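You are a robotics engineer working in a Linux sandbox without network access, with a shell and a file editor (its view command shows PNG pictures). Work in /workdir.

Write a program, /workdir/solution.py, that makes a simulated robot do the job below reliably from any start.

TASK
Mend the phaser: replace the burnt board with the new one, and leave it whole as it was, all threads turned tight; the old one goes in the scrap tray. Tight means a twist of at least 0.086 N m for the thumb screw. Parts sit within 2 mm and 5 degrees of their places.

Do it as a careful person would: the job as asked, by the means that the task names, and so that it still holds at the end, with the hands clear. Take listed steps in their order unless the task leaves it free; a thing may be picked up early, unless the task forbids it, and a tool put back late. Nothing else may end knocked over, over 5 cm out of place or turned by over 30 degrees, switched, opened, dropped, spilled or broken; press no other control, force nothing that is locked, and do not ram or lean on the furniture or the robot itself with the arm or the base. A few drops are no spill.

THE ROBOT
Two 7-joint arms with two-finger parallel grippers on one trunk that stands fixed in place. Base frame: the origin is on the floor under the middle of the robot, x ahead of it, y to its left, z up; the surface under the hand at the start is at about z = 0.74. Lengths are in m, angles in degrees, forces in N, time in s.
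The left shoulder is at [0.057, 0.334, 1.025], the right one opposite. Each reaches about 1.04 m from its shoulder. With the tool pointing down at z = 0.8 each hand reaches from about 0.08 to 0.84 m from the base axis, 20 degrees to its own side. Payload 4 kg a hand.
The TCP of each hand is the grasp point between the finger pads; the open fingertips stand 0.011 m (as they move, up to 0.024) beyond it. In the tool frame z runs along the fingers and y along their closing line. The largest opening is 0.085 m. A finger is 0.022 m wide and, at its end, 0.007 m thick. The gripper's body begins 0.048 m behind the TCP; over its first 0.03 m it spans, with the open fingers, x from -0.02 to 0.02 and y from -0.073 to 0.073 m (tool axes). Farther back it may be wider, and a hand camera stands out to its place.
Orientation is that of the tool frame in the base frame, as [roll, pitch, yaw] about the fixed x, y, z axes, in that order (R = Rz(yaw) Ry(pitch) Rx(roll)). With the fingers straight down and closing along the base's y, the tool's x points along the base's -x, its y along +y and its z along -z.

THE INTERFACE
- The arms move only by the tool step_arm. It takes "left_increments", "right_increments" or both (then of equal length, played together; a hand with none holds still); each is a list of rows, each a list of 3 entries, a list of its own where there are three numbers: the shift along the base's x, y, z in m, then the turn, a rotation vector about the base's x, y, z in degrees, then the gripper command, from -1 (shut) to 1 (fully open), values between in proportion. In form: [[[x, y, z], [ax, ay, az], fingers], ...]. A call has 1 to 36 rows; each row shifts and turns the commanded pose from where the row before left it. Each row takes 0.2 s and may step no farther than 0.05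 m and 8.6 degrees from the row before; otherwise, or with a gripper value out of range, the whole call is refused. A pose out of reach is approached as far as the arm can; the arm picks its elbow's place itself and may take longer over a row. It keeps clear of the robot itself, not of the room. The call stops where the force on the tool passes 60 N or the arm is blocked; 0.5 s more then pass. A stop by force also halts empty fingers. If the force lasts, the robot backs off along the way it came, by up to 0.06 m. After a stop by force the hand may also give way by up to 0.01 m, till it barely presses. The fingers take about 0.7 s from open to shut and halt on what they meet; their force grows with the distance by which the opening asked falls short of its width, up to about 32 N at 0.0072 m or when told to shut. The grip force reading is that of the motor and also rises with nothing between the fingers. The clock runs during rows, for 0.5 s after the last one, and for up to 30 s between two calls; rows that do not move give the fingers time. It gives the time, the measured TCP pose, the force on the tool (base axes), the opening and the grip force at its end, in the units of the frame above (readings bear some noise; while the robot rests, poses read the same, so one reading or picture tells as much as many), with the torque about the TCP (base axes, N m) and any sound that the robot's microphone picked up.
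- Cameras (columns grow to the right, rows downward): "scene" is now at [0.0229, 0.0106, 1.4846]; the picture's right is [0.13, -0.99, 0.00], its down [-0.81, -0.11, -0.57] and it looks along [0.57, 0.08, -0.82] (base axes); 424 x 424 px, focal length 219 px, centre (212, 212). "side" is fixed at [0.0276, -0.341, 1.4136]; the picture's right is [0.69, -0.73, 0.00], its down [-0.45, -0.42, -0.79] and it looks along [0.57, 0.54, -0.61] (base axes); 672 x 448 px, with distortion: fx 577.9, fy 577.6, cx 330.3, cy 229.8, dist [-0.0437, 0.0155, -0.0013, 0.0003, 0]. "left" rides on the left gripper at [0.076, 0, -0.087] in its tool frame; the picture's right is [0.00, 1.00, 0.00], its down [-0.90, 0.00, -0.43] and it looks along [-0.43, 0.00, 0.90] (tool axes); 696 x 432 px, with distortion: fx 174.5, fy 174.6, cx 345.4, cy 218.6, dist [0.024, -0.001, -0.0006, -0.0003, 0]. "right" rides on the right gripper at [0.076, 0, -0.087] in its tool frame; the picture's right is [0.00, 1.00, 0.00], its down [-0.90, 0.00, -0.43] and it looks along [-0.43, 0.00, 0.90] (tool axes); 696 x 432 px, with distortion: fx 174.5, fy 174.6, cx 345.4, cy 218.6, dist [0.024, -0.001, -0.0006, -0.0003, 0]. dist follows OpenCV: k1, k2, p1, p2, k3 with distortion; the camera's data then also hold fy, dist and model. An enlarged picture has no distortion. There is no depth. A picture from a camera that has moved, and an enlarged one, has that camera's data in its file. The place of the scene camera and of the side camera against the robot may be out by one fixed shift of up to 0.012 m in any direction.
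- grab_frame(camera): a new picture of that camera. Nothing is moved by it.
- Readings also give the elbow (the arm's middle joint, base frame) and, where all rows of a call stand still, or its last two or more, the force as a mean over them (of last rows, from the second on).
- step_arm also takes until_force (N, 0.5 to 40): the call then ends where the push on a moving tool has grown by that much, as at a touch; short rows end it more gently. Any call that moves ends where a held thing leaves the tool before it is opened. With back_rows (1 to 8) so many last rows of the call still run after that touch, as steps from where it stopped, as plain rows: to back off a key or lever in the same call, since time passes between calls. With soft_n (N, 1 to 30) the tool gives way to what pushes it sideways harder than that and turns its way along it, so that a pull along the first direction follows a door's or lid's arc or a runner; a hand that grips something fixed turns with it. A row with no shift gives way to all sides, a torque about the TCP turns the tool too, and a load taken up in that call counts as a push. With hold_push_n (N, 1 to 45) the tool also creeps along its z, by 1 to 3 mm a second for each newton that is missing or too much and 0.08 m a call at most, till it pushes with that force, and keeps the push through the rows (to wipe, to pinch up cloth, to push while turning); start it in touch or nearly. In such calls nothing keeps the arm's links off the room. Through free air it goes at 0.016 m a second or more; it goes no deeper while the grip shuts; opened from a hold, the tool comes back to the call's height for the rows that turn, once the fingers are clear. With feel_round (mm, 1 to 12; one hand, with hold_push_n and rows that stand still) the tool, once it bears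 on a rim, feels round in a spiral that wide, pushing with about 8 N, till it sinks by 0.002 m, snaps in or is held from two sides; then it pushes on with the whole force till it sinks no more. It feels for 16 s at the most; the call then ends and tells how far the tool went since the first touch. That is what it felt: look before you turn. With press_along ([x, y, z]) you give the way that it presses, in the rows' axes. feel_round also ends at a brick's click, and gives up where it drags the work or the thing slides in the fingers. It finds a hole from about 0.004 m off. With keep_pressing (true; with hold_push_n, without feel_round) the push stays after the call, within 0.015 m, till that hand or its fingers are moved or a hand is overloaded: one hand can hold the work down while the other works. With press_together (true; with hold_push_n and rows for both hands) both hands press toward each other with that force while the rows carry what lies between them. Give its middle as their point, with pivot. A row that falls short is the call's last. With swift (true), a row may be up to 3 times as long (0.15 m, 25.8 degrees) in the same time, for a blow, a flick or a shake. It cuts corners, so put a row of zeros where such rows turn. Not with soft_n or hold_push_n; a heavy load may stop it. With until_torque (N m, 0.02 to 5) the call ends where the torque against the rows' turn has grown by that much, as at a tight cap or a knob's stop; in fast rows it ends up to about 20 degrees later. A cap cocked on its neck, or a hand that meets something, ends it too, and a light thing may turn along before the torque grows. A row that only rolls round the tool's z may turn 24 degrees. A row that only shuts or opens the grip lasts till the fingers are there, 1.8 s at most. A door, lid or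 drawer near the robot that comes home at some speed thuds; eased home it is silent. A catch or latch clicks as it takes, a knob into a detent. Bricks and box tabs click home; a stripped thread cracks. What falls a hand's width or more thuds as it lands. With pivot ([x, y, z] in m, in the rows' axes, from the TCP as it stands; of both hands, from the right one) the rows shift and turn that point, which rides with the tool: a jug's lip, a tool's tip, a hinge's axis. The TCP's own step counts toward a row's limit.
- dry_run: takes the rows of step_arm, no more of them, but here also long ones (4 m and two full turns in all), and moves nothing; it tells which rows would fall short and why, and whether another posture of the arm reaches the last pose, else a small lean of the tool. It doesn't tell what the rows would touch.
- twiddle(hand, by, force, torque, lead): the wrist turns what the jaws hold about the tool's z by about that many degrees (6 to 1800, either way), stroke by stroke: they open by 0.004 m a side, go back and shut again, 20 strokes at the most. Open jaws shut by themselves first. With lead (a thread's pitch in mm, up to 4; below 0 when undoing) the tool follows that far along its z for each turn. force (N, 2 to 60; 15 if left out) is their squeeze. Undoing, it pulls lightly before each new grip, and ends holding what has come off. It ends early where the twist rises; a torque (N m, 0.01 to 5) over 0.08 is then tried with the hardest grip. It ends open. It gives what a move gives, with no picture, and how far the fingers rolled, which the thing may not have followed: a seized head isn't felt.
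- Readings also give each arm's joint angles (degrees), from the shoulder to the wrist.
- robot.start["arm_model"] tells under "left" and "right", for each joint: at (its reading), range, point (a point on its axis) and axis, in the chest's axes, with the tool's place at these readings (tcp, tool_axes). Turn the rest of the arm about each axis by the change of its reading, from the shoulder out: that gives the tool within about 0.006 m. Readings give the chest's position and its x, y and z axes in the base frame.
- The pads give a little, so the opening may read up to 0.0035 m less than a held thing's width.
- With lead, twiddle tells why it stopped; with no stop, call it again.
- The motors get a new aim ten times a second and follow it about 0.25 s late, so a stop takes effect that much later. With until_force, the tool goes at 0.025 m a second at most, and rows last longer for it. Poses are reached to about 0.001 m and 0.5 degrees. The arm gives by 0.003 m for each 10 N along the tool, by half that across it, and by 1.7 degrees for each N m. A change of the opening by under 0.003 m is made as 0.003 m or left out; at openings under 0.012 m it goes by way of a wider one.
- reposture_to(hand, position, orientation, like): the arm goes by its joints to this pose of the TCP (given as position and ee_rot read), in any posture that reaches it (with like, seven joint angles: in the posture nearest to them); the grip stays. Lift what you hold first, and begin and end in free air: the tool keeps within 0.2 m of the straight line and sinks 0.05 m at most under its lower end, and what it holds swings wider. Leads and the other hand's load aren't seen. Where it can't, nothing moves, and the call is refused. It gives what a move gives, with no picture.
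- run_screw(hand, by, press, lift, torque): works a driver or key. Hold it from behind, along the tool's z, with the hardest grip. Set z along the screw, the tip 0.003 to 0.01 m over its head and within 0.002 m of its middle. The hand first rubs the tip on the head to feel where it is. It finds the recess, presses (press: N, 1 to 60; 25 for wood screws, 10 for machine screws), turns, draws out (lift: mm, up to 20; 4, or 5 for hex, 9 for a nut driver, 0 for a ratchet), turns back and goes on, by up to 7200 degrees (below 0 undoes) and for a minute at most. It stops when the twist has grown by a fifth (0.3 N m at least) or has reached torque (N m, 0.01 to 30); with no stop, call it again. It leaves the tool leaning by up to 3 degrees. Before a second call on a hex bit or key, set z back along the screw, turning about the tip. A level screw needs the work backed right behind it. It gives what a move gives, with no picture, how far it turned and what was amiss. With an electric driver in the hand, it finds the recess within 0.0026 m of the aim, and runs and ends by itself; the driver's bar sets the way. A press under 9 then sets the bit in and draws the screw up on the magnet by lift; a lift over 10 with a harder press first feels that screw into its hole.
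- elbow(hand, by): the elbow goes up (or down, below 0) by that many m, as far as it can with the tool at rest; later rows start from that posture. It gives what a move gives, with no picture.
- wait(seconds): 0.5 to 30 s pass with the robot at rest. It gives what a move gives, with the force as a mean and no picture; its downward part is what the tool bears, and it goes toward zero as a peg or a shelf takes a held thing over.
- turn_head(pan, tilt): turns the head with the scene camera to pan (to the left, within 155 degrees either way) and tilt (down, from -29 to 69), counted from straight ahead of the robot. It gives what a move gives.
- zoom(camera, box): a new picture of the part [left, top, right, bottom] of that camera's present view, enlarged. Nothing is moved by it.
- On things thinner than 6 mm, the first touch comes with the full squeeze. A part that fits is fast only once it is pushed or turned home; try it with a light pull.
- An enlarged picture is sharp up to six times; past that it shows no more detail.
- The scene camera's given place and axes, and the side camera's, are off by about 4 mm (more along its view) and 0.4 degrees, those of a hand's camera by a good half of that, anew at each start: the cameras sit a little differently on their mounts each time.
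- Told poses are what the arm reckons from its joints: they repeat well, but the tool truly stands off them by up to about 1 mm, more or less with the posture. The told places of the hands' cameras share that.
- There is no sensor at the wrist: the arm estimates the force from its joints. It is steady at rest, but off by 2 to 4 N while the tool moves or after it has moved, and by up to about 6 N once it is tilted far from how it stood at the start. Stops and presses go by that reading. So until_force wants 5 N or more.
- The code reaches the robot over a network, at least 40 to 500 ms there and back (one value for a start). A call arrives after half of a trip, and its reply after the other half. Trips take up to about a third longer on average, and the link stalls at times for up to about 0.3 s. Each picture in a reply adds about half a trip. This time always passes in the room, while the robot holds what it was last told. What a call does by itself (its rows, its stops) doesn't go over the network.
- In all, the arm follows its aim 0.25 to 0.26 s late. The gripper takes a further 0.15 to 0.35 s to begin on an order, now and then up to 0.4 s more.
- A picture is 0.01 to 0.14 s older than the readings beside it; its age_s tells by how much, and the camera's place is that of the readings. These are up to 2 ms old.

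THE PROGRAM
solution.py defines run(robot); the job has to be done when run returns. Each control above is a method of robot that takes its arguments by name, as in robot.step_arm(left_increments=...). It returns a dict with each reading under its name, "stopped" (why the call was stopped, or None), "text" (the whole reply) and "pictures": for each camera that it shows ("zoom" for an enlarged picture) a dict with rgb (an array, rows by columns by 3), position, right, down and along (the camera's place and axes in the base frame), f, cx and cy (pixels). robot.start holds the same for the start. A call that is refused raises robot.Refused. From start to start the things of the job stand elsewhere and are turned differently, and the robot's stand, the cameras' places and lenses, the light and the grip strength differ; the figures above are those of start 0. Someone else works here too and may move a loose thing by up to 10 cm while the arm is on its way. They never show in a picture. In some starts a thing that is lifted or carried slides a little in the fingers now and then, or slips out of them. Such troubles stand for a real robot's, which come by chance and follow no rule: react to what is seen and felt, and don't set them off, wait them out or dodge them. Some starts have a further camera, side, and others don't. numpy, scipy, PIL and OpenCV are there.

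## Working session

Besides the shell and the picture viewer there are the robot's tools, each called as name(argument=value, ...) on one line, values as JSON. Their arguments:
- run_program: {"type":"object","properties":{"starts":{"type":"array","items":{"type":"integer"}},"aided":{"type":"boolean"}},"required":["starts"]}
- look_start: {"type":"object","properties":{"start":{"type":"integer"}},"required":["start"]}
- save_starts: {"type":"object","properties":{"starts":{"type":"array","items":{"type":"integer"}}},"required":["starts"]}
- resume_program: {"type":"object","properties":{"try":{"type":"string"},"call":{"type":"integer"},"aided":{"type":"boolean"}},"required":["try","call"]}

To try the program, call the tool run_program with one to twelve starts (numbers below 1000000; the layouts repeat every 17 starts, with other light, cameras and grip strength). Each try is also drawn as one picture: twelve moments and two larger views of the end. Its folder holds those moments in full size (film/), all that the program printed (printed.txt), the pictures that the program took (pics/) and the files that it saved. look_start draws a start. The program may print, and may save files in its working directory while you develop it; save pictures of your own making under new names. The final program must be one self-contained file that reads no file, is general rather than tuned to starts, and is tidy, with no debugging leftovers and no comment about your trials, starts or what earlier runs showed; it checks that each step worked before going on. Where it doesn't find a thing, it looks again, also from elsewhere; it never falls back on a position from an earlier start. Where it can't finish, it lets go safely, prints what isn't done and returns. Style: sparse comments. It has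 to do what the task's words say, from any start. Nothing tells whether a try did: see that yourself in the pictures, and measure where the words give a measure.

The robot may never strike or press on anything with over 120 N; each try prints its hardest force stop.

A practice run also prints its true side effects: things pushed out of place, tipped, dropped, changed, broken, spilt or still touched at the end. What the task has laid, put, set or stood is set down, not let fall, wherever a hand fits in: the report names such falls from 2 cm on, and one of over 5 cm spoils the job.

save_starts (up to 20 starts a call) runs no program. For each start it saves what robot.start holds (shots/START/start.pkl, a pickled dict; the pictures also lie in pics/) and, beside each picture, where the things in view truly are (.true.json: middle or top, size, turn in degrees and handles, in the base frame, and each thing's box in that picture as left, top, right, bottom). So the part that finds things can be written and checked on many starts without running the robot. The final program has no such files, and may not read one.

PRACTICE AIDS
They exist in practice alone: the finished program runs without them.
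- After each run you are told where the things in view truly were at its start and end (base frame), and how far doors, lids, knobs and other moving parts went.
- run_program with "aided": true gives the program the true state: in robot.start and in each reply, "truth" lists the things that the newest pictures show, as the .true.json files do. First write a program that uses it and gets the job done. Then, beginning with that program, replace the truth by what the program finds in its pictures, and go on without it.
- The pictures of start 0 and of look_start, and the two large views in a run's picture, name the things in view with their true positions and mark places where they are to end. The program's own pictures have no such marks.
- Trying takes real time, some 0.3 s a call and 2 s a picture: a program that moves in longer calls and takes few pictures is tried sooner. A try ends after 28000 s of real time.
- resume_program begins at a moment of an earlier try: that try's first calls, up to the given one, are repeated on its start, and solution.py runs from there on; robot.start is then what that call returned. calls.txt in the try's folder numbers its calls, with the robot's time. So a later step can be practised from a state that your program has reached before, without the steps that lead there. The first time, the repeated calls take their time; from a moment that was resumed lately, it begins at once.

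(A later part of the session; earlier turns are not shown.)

```bash
cd /workdir; ls; ls runs | tail -40; cat dev/lib.py; cat dev/mk.sh dev/pr.sh dev/last.py mont.py lst.py
```

```text
dev
lst.py
m.png
mont.py
pics
runs
shots
solution.py
start0
002_start0
003_start0
004_start0
005_start0
006_start0
007_start0
008_start0
009_start0
010_start0
011_start0
012_start0
013_start0
014_start0
015_start0
016_start0
017_start0
018_start1
018_start10
018_start11
018_start12
018_start2
018_start3
018_start4
018_start5
018_start6
018_start7
018_start8
018_start9
import numpy as np, cv2, json, pickle
from scipy.spatial.transform import Rotation as Rot

def down(yaw=0.0, pitch=0.0):
    return Rot.from_euler('z', yaw, degrees=True) * Rot.from_euler('y', pitch, degrees=True) * Rot.from_euler('xyz', [180, 0, 180], degrees=True)

class Arm:
    def __init__(s, robot, side, grip=1.0):
        s.r, s.side, s.g = robot, side, grip
        st = robot.start
        if side + '_position' not in st:
            st = robot.wait(seconds=0.5)
        s.up(st); s.sync()
    def sync(s):
        s.c, s.cR = s.p.copy(), s.R
    def up(s, r):
        s.last = r
        s.p = np.array(r[s.side + '_position']); s.R = Rot.from_euler('xyz', r[s.side + '_ee_rot'], degrees=True)
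        s.F = np.array(r[s.side + '_wrist_force']); s.w = r[s.side + '_width']
        return r
    def show(s, tag=''):
        r = s.last; k = s.side
        print(tag, 't', r['clock'], 'p', r[k+'_position'], 'rot', r[k+'_ee_rot'], 'F', r[k+'_wrist_force'], 'M', r[k+'_moment'], 'w', r[k+'_width'], 'gf', r[k+'_grasp_force'], 'J', [round(x) for x in r[k+'_joint angles']])
        std = ('clock', 'left_', 'right_', 'chest', 'head pan', 'right joints', 'left joints')
        for l in r['text'].split('\n'):
            if not l.startswith(std): print('     |', l[:260])
    def rows(s, rows, **kw):
        r = s.up(s.r.step_arm(**{s.side + '_increments': rows}, **kw))
        for d, w, g in rows:
            s.c = s.c + d; s.cR = Rot.from_rotvec(w, degrees=True) * s.cR
        if r['stopped'] or 'hold_push_n' in kw or 'soft_n' in kw:
            s.c[2] = s.p[2]
            if np.linalg.norm(s.c - s.p) > 0.0015: s.c = s.p.copy()
            if (s.cR * s.R.inv()).magnitude() > 0.02: s.cR = s.R
        return r
    def mk(s, d, w, n):
        D = np.diff(np.round(np.outer(np.arange(n + 1) / n, d), 4), axis=0).round(4)
        W = np.diff(np.round(np.outer(np.arange(n + 1) / n, w), 1), axis=0).round(1)
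        return [[D[i].tolist(), W[i].tolist(), s.g] for i in range(n)]
    def move(s, p=None, R=None, g=None, step=0.03, rstep=8.0, hold=0, **kw):
        if g is not None: s.g = g
        d = np.zeros(3) if p is None else np.array(p) - s.c
        w = np.zeros(3) if R is None else (R * s.cR.inv()).as_rotvec(degrees=True)
        n = max(1, int(np.ceil(max(np.linalg.norm(d) / step, np.linalg.norm(w) / rstep))))
        rows = s.mk(d, w, n) + [[[0, 0, 0], [0, 0, 0], s.g]] * hold
        for i in range(0, len(rows), 36):
            r = s.rows(rows[i:i + 36], **kw)
            if r['stopped']: break
        return r
    def rel(s, d, **kw):
        return s.move(s.c + d, **kw)
    def grip(s, g, n=1):
        s.g = g
        return s.rows([[[0, 0, 0], [0, 0, 0], g]] * n)
    def width(s, w, n=1):
        return s.grip(G(w), n)
    def tw(s, **kw):
        r = s.up(s.r.twiddle(hand=s.side, **kw)); s.sync()
        s.g = -1 if s.w < 0.02 else G(s.w)
        return r

def G(w): return float(np.clip(w / 0.085 * 2 - 1, -1, 1))

def proj(c, P):
    P = np.atleast_2d(P) - np.array(c['position'])
    x, y, z = P @ np.array(c['right']), P @ np.array(c['down']), P @ np.array(c['along'])
    x, y = x / z, y / z
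    if 'dist' in c:
        k1, k2, p1, p2, k3 = c['dist']; r2 = x * x + y * y
        m = 1 + k1 * r2 + k2 * r2 ** 2 + k3 * r2 ** 3
        x, y = x * m + 2 * p1 * x * y + p2 * (r2 + 2 * x * x), y * m + p1 * (r2 + 2 * y * y) + 2 * p2 * x * y
    return np.stack([c['cx'] + c['f'] * x, c['cy'] + c.get('fy', c['f']) * y], -1)

def zoom_at(robot, cam, P, half, base=None):
    c = base or robot.grab_frame(camera=cam)['pictures'][cam]
    u, v = proj(c, P)[0]
    d = (np.array(P) - c['position']) @ c['along']
    h = half * c['f'] / d
    H, W = c['rgb'].shape[:2]
    hw = h * W / H
    return robot.zoom(camera=cam, box=[int(max(0, u - hw)), int(max(0, v - h)), int(min(W, u + hw)), int(min(H, v + h))])

def truth(r, name):
    t = r.get('truth', [])
    if isinstance(t, dict): t = t['things']
    return [x for x in t if x['name'] == name]
def ptruth(r, keys=('board', 'plate', 'thumb', 'phaser')):
    t = r.get('truth', [])
    print('   T', '; '.join('%s %s y%.0f t%.0f'%(x['name'].split()[0],x['centre'],x['yaw'],x['tilt']) for x in t if any(k in x['name'] for k in keys) and 'fitt' not in x['name']))

def J7(A): return A.last[A.side+'_joint angles'][6]
def roll(A, deg, dz=0.0, step=23.5, **kw):
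    n=int(np.ceil(abs(deg)/step))
    return A.rows(A.mk([0,0,dz],[0,0,deg],n), **kw)
def unscrew(A,S,n=8,stroke=290):
    A.move(S+[0,0,0.03],down(0),g=G(0.028))
    roll(A,-stroke+20)
    A.move(S,step=0.015)
    for i in range(n):
        A.grip(-1)
        roll(A,stroke,dz=stroke/360*0.0007)
        if i==n-1: break
        A.width(0.026); roll(A,-stroke)
    A.show('undone')
#!/bin/bash
cat /workdir/dev/lib.py - > /workdir/solution.py
#!/bin/bash
cd /workdir
if [ -z "$1" ]; then d=$(ls -d runs/* | tail -1); else d=$(ls -d runs/$1*); fi
echo $d; sed -e "s/'size': \[[^]]*\], //g; s/, 'box': \[[^]]*\]//g; s/'name': //g; s/'centre': //g; s/'foot_top_z': //g" $d/printed.txt
import glob,sys,cv2,numpy as np,os
# tile the zoom pictures of a run into m.png
d=sorted(glob.glob('/workdir/runs/*'))[-1] if len(sys.argv)<2 or sys.argv[1]=='-' else glob.glob('/workdir/runs/'+sys.argv[1]+'*')[0]
fs=sorted(glob.glob(d+'/pics/*zoom.png'))
if len(sys.argv)>2: fs=eval('fs['+sys.argv[2]+']')
cols=int(sys.argv[3]) if len(sys.argv)>3 else 2
ims=[]
for f in fs:
    im=cv2.imread(f); o=np.zeros((448,696,3),np.uint8); o[:im.shape[0],:im.shape[1]]=im
    cv2.putText(o,os.path.basename(f)[:-9],(5,20),0,0.7,(0,255,255),2); ims.append(o)
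while len(ims)%cols: ims.append(np.zeros_like(ims[0]))
m=np.vstack([np.hstack(ims[i:i+cols]) for i in range(0,len(ims),cols)])
if m.shape[1]>1800: m=cv2.resize(m,None,fx=1800/m.shape[1],fy=1800/m.shape[1],interpolation=cv2.INTER_AREA)
cv2.imwrite('/workdir/m.png',m); print(d,len(fs))
import pickle,numpy as np,cv2,sys
cam=sys.argv[1]; ss=list(map(int,sys.argv[3:])); cols=int(sys.argv[2])
ims=[pickle.load(open(f'shots/{s}/start.pkl','rb'))['pictures'][cam]['rgb'] for s in ss]
while len(ims)%cols: ims.append(np.zeros_like(ims[0]))
m=np.vstack([np.hstack(ims[i:i+cols]) for i in range(0,len(ims),cols)])
cv2.imwrite('m.png',m[:,:,::-1])
import json,glob,pickle,sys
for s in map(int,sys.argv[1:]):
    d=pickle.load(open(f'shots/{s}/start.pkl','rb'))
    print('==',s,list(d['pictures']),d['left_position'],d['right_position'],d['left_ee_rot'],d['right_ee_rot'],d['head pan, tilt'],d['chest position'])
    seen={}
    for f in glob.glob(f'shots/{s}/pics/*.true.json'):
        for t in json.load(open(f))['things']:
            if 'pole' in t['name']: continue
            seen[(t['name'],tuple(t.get('centre',t.get('top'))))]=t
    for k,t in sorted(seen.items()):
        print('   ',k,t['size'],t.get('yaw'),t.get('foot_top_z'),{a:b for a,b in t.items() if a not in('name','centre','top','size','yaw','foot_top_z','box','tilt')})
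```

```bash
cd /workdir; ls shots/0 shots/0/pics; cat shots/0/pics/*scene*.true.json | head -150; cat shots/0/pics/000_scene.json 2>/dev/null | head -50
```

```text
shots/0:
pics
start.pkl

shots/0/pics:
000_left.json
000_left.png
000_left.true.json
000_right.json
000_right.png
000_right.true.json
000_scene.json
000_scene.png
000_scene.true.json
000_side.json
000_side.png
000_side.true.json
{"time_s": 0.0, "things": [{"name": "back plate", "centre": [0.55, 0.04, 0.813], "size": [0.118, 0.058, 0.016], "yaw": -90.0, "tilt": 0, "foot_top_z": [0.805, 0.821], "box": [206, 193, 237, 208]}, {"name": "new board", "centre": [0.582, 0.253, 0.752], "size": [0.058, 0.044, 0.024], "yaw": 123.0, "tilt": 0, "foot_top_z": [0.74, 0.764], "box": [164, 193, 181, 204]}, {"name": "thumb screw", "centre": [0.55, 0.093, 0.813], "size": [0.017, 0.017, 0.023], "yaw": -90.0, "tilt": 0, "foot_top_z": [0.802, 0.825]}, {"name": "thumb screw", "centre": [0.55, -0.012, 0.813], "size": [0.017, 0.017, 0.023], "yaw": -90.0, "tilt": 0, "foot_top_z": [0.802, 0.825]}, {"name": "scrap", "top": [0.612, -0.143, 0.744], "size": [0.119, 0.099], "yaw": -90.0}, {"name": "screw block", "centre": [0.505, -0.13, 0.749], "size": [0.084, 0.044, 0.018], "yaw": -90.0, "tilt": 0, "foot_top_z": [0.74, 0.758], "box": [252, 216, 274, 230]}, {"name": "pole piece", "centre": [0.532, -0.246, 0.759], "size": [0.01, 0.01, 0.023], "yaw": -90.0, "tilt": 0, "foot_top_z": [0.748, 0.771]}, {"name": "pole piece", "centre": [0.568, -0.246, 0.759], "size": [0.01, 0.01, 0.023], "yaw": -90.0, "tilt": 0, "foot_top_z": [0.748, 0.771]}, {"name": "pole piece", "centre": [0.532, -0.278, 0.759], "size": [0.01, 0.01, 0.023], "yaw": -90.0, "tilt": 0, "foot_top_z": [0.748, 0.771]}, {"name": "scrap tray", "centre": [0.612, -0.143, 0.751], "size":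 [0.125, 0.105, 0.022], "yaw": -90.0, "tilt": 0, "foot_top_z": [0.74, 0.762], "box": [250, 189, 282, 214]}, {"name": "pole piece", "centre": [0.568, -0.278, 0.759], "size": [0.01, 0.01, 0.023], "yaw": -90.0, "tilt": 0, "foot_top_z": [0.748, 0.771]}, {"name": "pole piece", "centre": [0.532, -0.31, 0.759], "size": [0.01, 0.01, 0.023], "yaw": -90.0, "tilt": 0, "foot_top_z": [0.748, 0.771]}, {"name": "phaser pedal", "centre": [0.55, 0.04, 0.783], "size": [0.118, 0.058, 0.049], "yaw": -90.0, "tilt": 0, "foot_top_z": [0.759, 0.808], "box": [206, 205, 236, 211]}, {"name": "pole piece", "centre": [0.568, -0.31, 0.759], "size": [0.01, 0.01, 0.023], "yaw": -90.0, "tilt": 0, "foot_top_z": [0.748, 0.771]}, {"name": "pole block", "centre": [0.55, -0.294, 0.748], "size": [0.128, 0.068, 0.016], "yaw": -90.0, "tilt": 0, "foot_top_z": [0.74, 0.756], "box": [287, 208, 322, 227]}, {"name": "pole piece", "centre": [0.532, -0.342, 0.759], "size": [0.01, 0.01, 0.023], "yaw": -90.0, "tilt": 0, "foot_top_z": [0.748, 0.771]}]}{"position": [0.0229, 0.0106, 1.4846], "right": [0.1326, -0.9912, 0.0], "down": [-0.8123, -0.1086, -0.573], "along": [0.568, 0.076, -0.8195], "f": 218.9, "cx": 212.0, "cy": 212.0, "age_s": 0.037}
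```

View /workdir/start0/pics/000_scene.png

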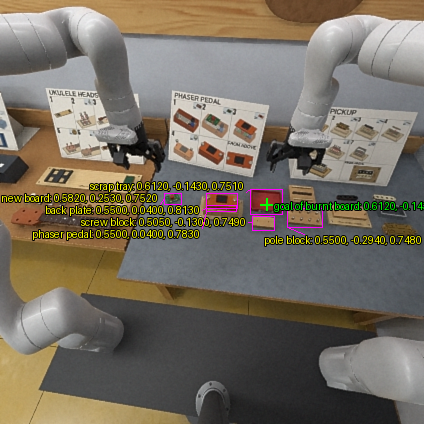

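```bash
cd /workdir; ls runs/018_start1/pics; cat solution.py | sed -n '/^def run/,$p'; cat runs/018_start1/calls.txt | head -40; python lst.py 0 1 2 3 4 5 6 7 8 9 10 11 12 13 14 15 16 | grep -E "==|new board" | cut -c1-220
```

```text
000_left.json
000_left.png
000_right.json
000_right.png
000_scene.json
000_scene.png
000_side.json
000_side.png
005_scene.json
005_scene.png
006_zoom.json
006_zoom.png
007_left.json
007_left.png
008_right.json
008_right.png
010_left.json
010_left.png
012_left.json
012_left.png
013_zoom.json
013_zoom.png
015_left.json
015_left.png
018_left.json
018_left.png
021_left.json
021_left.png
023_left.json
023_left.png
026_left.json
026_left.png
028_left.json
028_left.png
029_left.json
029_left.png
030_zoom.json
030_zoom.png
032_left.json
032_left.png
038_left.json
038_left.png
041_left.json
041_left.png
043_left.json
043_left.png
045_left.json
045_left.png
046_left.json
046_left.png
047_zoom.json
047_zoom.png
050_left.json
050_left.png
057_left.json
057_left.png
058_scene.json
058_scene.png
def run(robot):
    L=Arm(robot,'left'); R=Arm(robot,'right')
    N=np.array(truth(robot.start,'new board')[0]['centre']); ny=truth(robot.start,'new board')[0]['yaw']
    P=np.array(truth(robot.start,'back plate')[0]['centre'])
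    L.move([0.36,0.36,1.05]); R.move([0.36,-0.36,1.05])
    robot.turn_head(pan=0,tilt=55)
    robot.grab_frame(camera='scene'); robot.zoom(camera='scene',box=[112,130,312,330])
    robot.grab_frame(camera='left'); robot.grab_frame(camera='right')
    def st(tag):
        r=robot.grab_frame(camera='left'); t=truth(r,'new board')
        if not t: print(tag,'not seen',L.w); return None
        t=t[0]
        print(tag,L.last['clock'],'rel',((np.array(t['centre'])-L.p)*1000).round(0).tolist(),'z',t['centre'][2],t['yaw'],t['tilt'],L.w,L.last['stopped'] or '',L.last.get('heard',''))
        return t
    L.move([N[0],N[1],0.88],g=G(0.03)); t=st('above'); N=np.array(t['centre'])
    zoom_at(robot,'left',N,0.045)
    L.move([N[0],N[1],0.83]); t=st('above'); N=np.array(t['centre'])
    L.move([N[0],N[1],0.776],step=0.015); L.grip(-1); st('grip')
    for k in range(2):
        for tgt in ([N[0],N[1],0.80],[N[0],N[1],0.87],[0.4,0.1,0.87],[0.4,0.2,0.87]):
            L.move(tgt); st('go')
            if L.w<0.01: break
        if L.w<0.01: break
        zoom_at(robot,'left',L.p-[0,0,0.025],0.035)
        N=np.array([0.38,0.15,0]); L.move([0.38,0.15,0.79]); st('low'); L.rel([0,0,-0.025],step=0.003,until_force=6); L.width(0.03); L.grip(-1)
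    L.width(0.04); L.rel([0,0,0.1]); st('end')
    ptruth(robot.grab_frame(camera='scene'),('block','tray','phaser'))
1 3.1 s step_arm
2 4.8 s step_arm
3 6.1 s turn_head
4 6.3 s grab_frame
5 6.6 s zoom
6 6.9 s grab_frame
7 7.2 s grab_frame
8 11.3 s step_arm
9 11.5 s grab_frame
10 11.8 s grab_frame
11 12.1 s zoom
12 13.3 s step_arm
13 13.5 s grab_frame
14 15.1 s step_arm
15 16.4 s step_arm
16 16.6 s grab_frame
17 17.7 s step_arm
18 17.9 s grab_frame
19 20.1 s step_arm
20 20.2 s grab_frame
21 24.0 s step_arm
22 24.2 s grab_frame
23 25.8 s step_arm
24 26.0 s grab_frame
25 26.3 s grab_frame
26 26.6 s zoom
27 28.2 s step_arm
28 28.4 s grab_frame
29 30.6 s step_arm
30 31.9 s step_arm
31 33.4 s step_arm
32 34.3 s step_arm
33 34.5 s grab_frame
34 36.1 s step_arm
35 36.3 s grab_frame
36 37.5 s step_arm
37 37.7 s grab_frame
38 39.3 s step_arm
39 39.5 s grab_frame
40 39.8 s grab_frame
== 0 ['scene', 'right', 'left', 'side'] [0.4699, 0.2726, 1.035] [0.5208, -0.1541, 1.0252] [180.0, 0.0, 180.0] [-180.0, 0.0, -179.9] [7.6, 55.0] [0.0, -0.0002, 1.0249]
    ('new board', (0.582, 0.253, 0.752)) [0.058, 0.044, 0.024] 123.0 [0.74, 0.764] {}
== 1 ['scene', 'right', 'left', 'side'] [0.4391, 0.1358, 1.0485] [0.4602, -0.2896, 1.0785] [-180.0, 0.0, -180.0] [179.9, 0.0, 179.9] [-11.0, 49.2] [-0.0001, -0.0, 1.0247]
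    ('new board', (0.7, 0.105, 0.752)) [0.058, 0.044, 0.024] -19.0 [0.74, 0.764] {}
== 2 ['scene', 'right', 'left', 'side'] [0.4358, 0.1463, 1.1195] [0.471, -0.2708, 1.0182] [180.0, 0.0, -179.9] [180.0, 0.0, -180.0] [-13.4, 58.6] [0.0, -0.0001, 1.0248]
    ('new board', (0.309, 0.004, 0.752)) [0.058, 0.044, 0.024] -45.0 [0.74, 0.764] {}
== 3 ['scene', 'right', 'left', 'side'] [0.4244, 0.1764, 1.1065] [0.4277, -0.1691, 1.0627] [-180.0, 0.0, 180.0] [180.0, 0.0, -180.0] [9.9, 61.0] [-0.0001, -0.0001, 1.0246]
    ('new board', (0.663, 0.225, 0.752)) [0.058, 0.044, 0.024] -143.0 [0.74, 0.764] {}
== 4 ['scene', 'right', 'left', 'side'] [0.4449, 0.1167, 1.0794] [0.468, -0.278, 1.0362] [-180.0, 0.0, 180.0] [180.0, 0.1, -179.9] [-10.2, 43.0] [-0.0001, 0.0001, 1.0248]
    ('new board', (0.589, 0.098, 0.752)) [0.058, 0.044, 0.024] 140.0 [0.74, 0.764] {}
== 5 ['scene', 'right', 'left', 'side'] [0.4298, 0.1647, 1.1221] [0.427, -0.171, 1.0843] [180.0, 0.0, -179.8] [-180.0, 0.1, -179.9] [5.1, 51.6] [0.0002, -0.0001, 1.0247]
    ('new board', (0.44, 0.178, 0.752)) [0.058, 0.044, 0.024] -11.0 [0.74, 0.764] {}
== 6 ['scene', 'right', 'left', 'side'] [0.4802, 0.2551, 1.0717] [0.5034, -0.2041, 1.0413] [-180.0, 0.0, -180.0] [-180.0, 0.0, -180.0] [4.6, 49.0] [0.0, -0.0002, 1.025]
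    ('new board', (0.488, 0.09, 0.752)) [0.058, 0.044, 0.024] 104.0 [0.74, 0.764] {}
== 7 ['scene', 'right', 'left', 'side'] [0.4304, 0.1621, 1.0916] [0.4805, -0.2551, 1.0523] [180.0, 0.0, 180.0] [179.9, 0.1, 180.0] [-16.6, 52.0] [-0.0003, 0.0001, 1.0247]
    ('new board', (0.391, 0.035, 0.752)) [0.058, 0.044, 0.024] 162.0 [0.74, 0.764] {}
== 8 ['scene', 'right', 'left', 'side'] [0.3734, 0.0476, 1.0391] [0.4579, -0.2931, 1.0291] [180.0, 0.0, -180.0] [-180.0, 0.0, -180.0] [-15.6, 62.2] [0.0001, -0.0002, 1.0248]
    ('new board', (0.425, -0.056, 0.752)) [0.058, 0.044, 0.024] 94.0 [0.74, 0.764] {}
== 9 ['scene', 'right', 'left', 'side'] [0.4489, 0.1034, 1.0651] [0.4424, -0.3145, 1.059] [180.0, 0.1, -180.0] [-180.0, -0.1, 180.0] [-8.8, 47.8] [-0.0001, 0.0, 1.0247]
    ('new board', (0.602, 0.044, 0.752)) [0.058, 0.044, 0.024] 147.0 [0.74, 0.764] {}
== 10 ['scene', 'right', 'left', 'side'] [0.4201, 0.1867, 1.072] [0.3991, -0.2288, 1.0995] [-180.0, 0.0, -179.9] [-180.0, 0.1, 180.0] [4.1, 51.6] [0.0002, -0.0, 1.0248]
    ('new board', (0.716, 0.142, 0.752)) [0.058, 0.044, 0.024] -166.0 [0.74, 0.764] {}
== 11 ['scene', 'right', 'left', 'side'] [0.519, 0.1619, 1.0243] [0.4086, -0.2114, 1.1018] [180.0, 0.1, -179.9] [-180.0, 0.0, -180.0] [-2.9, 58.1] [-0.0001, 0.0001, 1.0246]
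    ('new board', (0.363, 0.048, 0.752)) [0.058, 0.044, 0.024] -108.0 [0.74, 0.764] {}
== 12 ['scene', 'right', 'left', 'side'] [0.5197, 0.1587, 1.0348] [0.4632, -0.285, 1.0419] [-180.0, 0.0, 180.0] [180.0, 0.0, 179.9] [-7.8, 48.7] [-0.0002, 0.0001, 1.0248]
    ('new board', (0.681, 0.182, 0.752)) [0.058, 0.044, 0.024] 56.0 [0.74, 0.764] {}
== 13 ['scene', 'right', 'left', 'side'] [0.4991, 0.2152, 1.0296] [0.4337, -0.1528, 1.0943] [180.0, 0.0, 180.0] [180.0, -0.1, 180.0] [-8.3, 59.4] [-0.0001, 0.0001, 1.0247]
    ('new board', (0.506, 0.11, 0.752)) [0.058, 0.044, 0.024] -31.0 [0.74, 0.764] {}
== 14 ['scene', 'right', 'left', 'side'] [0.4202, 0.1858, 1.1175] [0.4308, -0.1603, 1.1183] [180.0, 0.0, 180.0] [-180.0, 0.0, 180.0] [-1.2, 57.2] [0.0001, -0.0, 1.0248]
    ('new board', (0.578, 0.141, 0.752)) [0.058, 0.044, 0.024] 51.0 [0.74, 0.764] {}
== 15 ['scene', 'right', 'left', 'side'] [0.4308, 0.1616, 1.0706] [0.5066, -0.1972, 1.0294] [-180.0, 0.0, -179.9] [180.0, 0.1, 180.0] [-3.7, 47.3] [0.0002, -0.0, 1.0248]
    ('new board', (0.655, 0.185, 0.752)) [0.058, 0.044, 0.024] -120.0 [0.74, 0.764] {}
== 16 ['scene', 'right', 'left', 'side'] [0.4238, 0.1785, 1.1075] [0.4789, -0.2573, 1.087] [180.0, 0.0, -179.9] [-180.0, 0.1, -180.0] [-19.2, 53.7] [-0.0001, 0.0, 1.0248]
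    ('new board', (0.43, 0.026, 0.752)) [0.058, 0.044, 0.024] 76.0 [0.74, 0.764] {}
```

```bash
cd /workdir; python dev/last.py 010 : 3; cp m.png m1.png; python dev/last.py 013 : 3; cp m.png m2.png; python - <<'E'
import cv2,numpy as np
ims=[cv2.imread(f'runs/018_start{s}/pics/006_zoom.png') for s in range(1,13)]
m=np.vstack([np.hstack(ims[i:i+4]) for i in range(0,12,4)]);cv2.imwrite('m3.png',m)
E
```

```text
/workdir/runs/010_start0 7
/workdir/runs/013_start0 7
```

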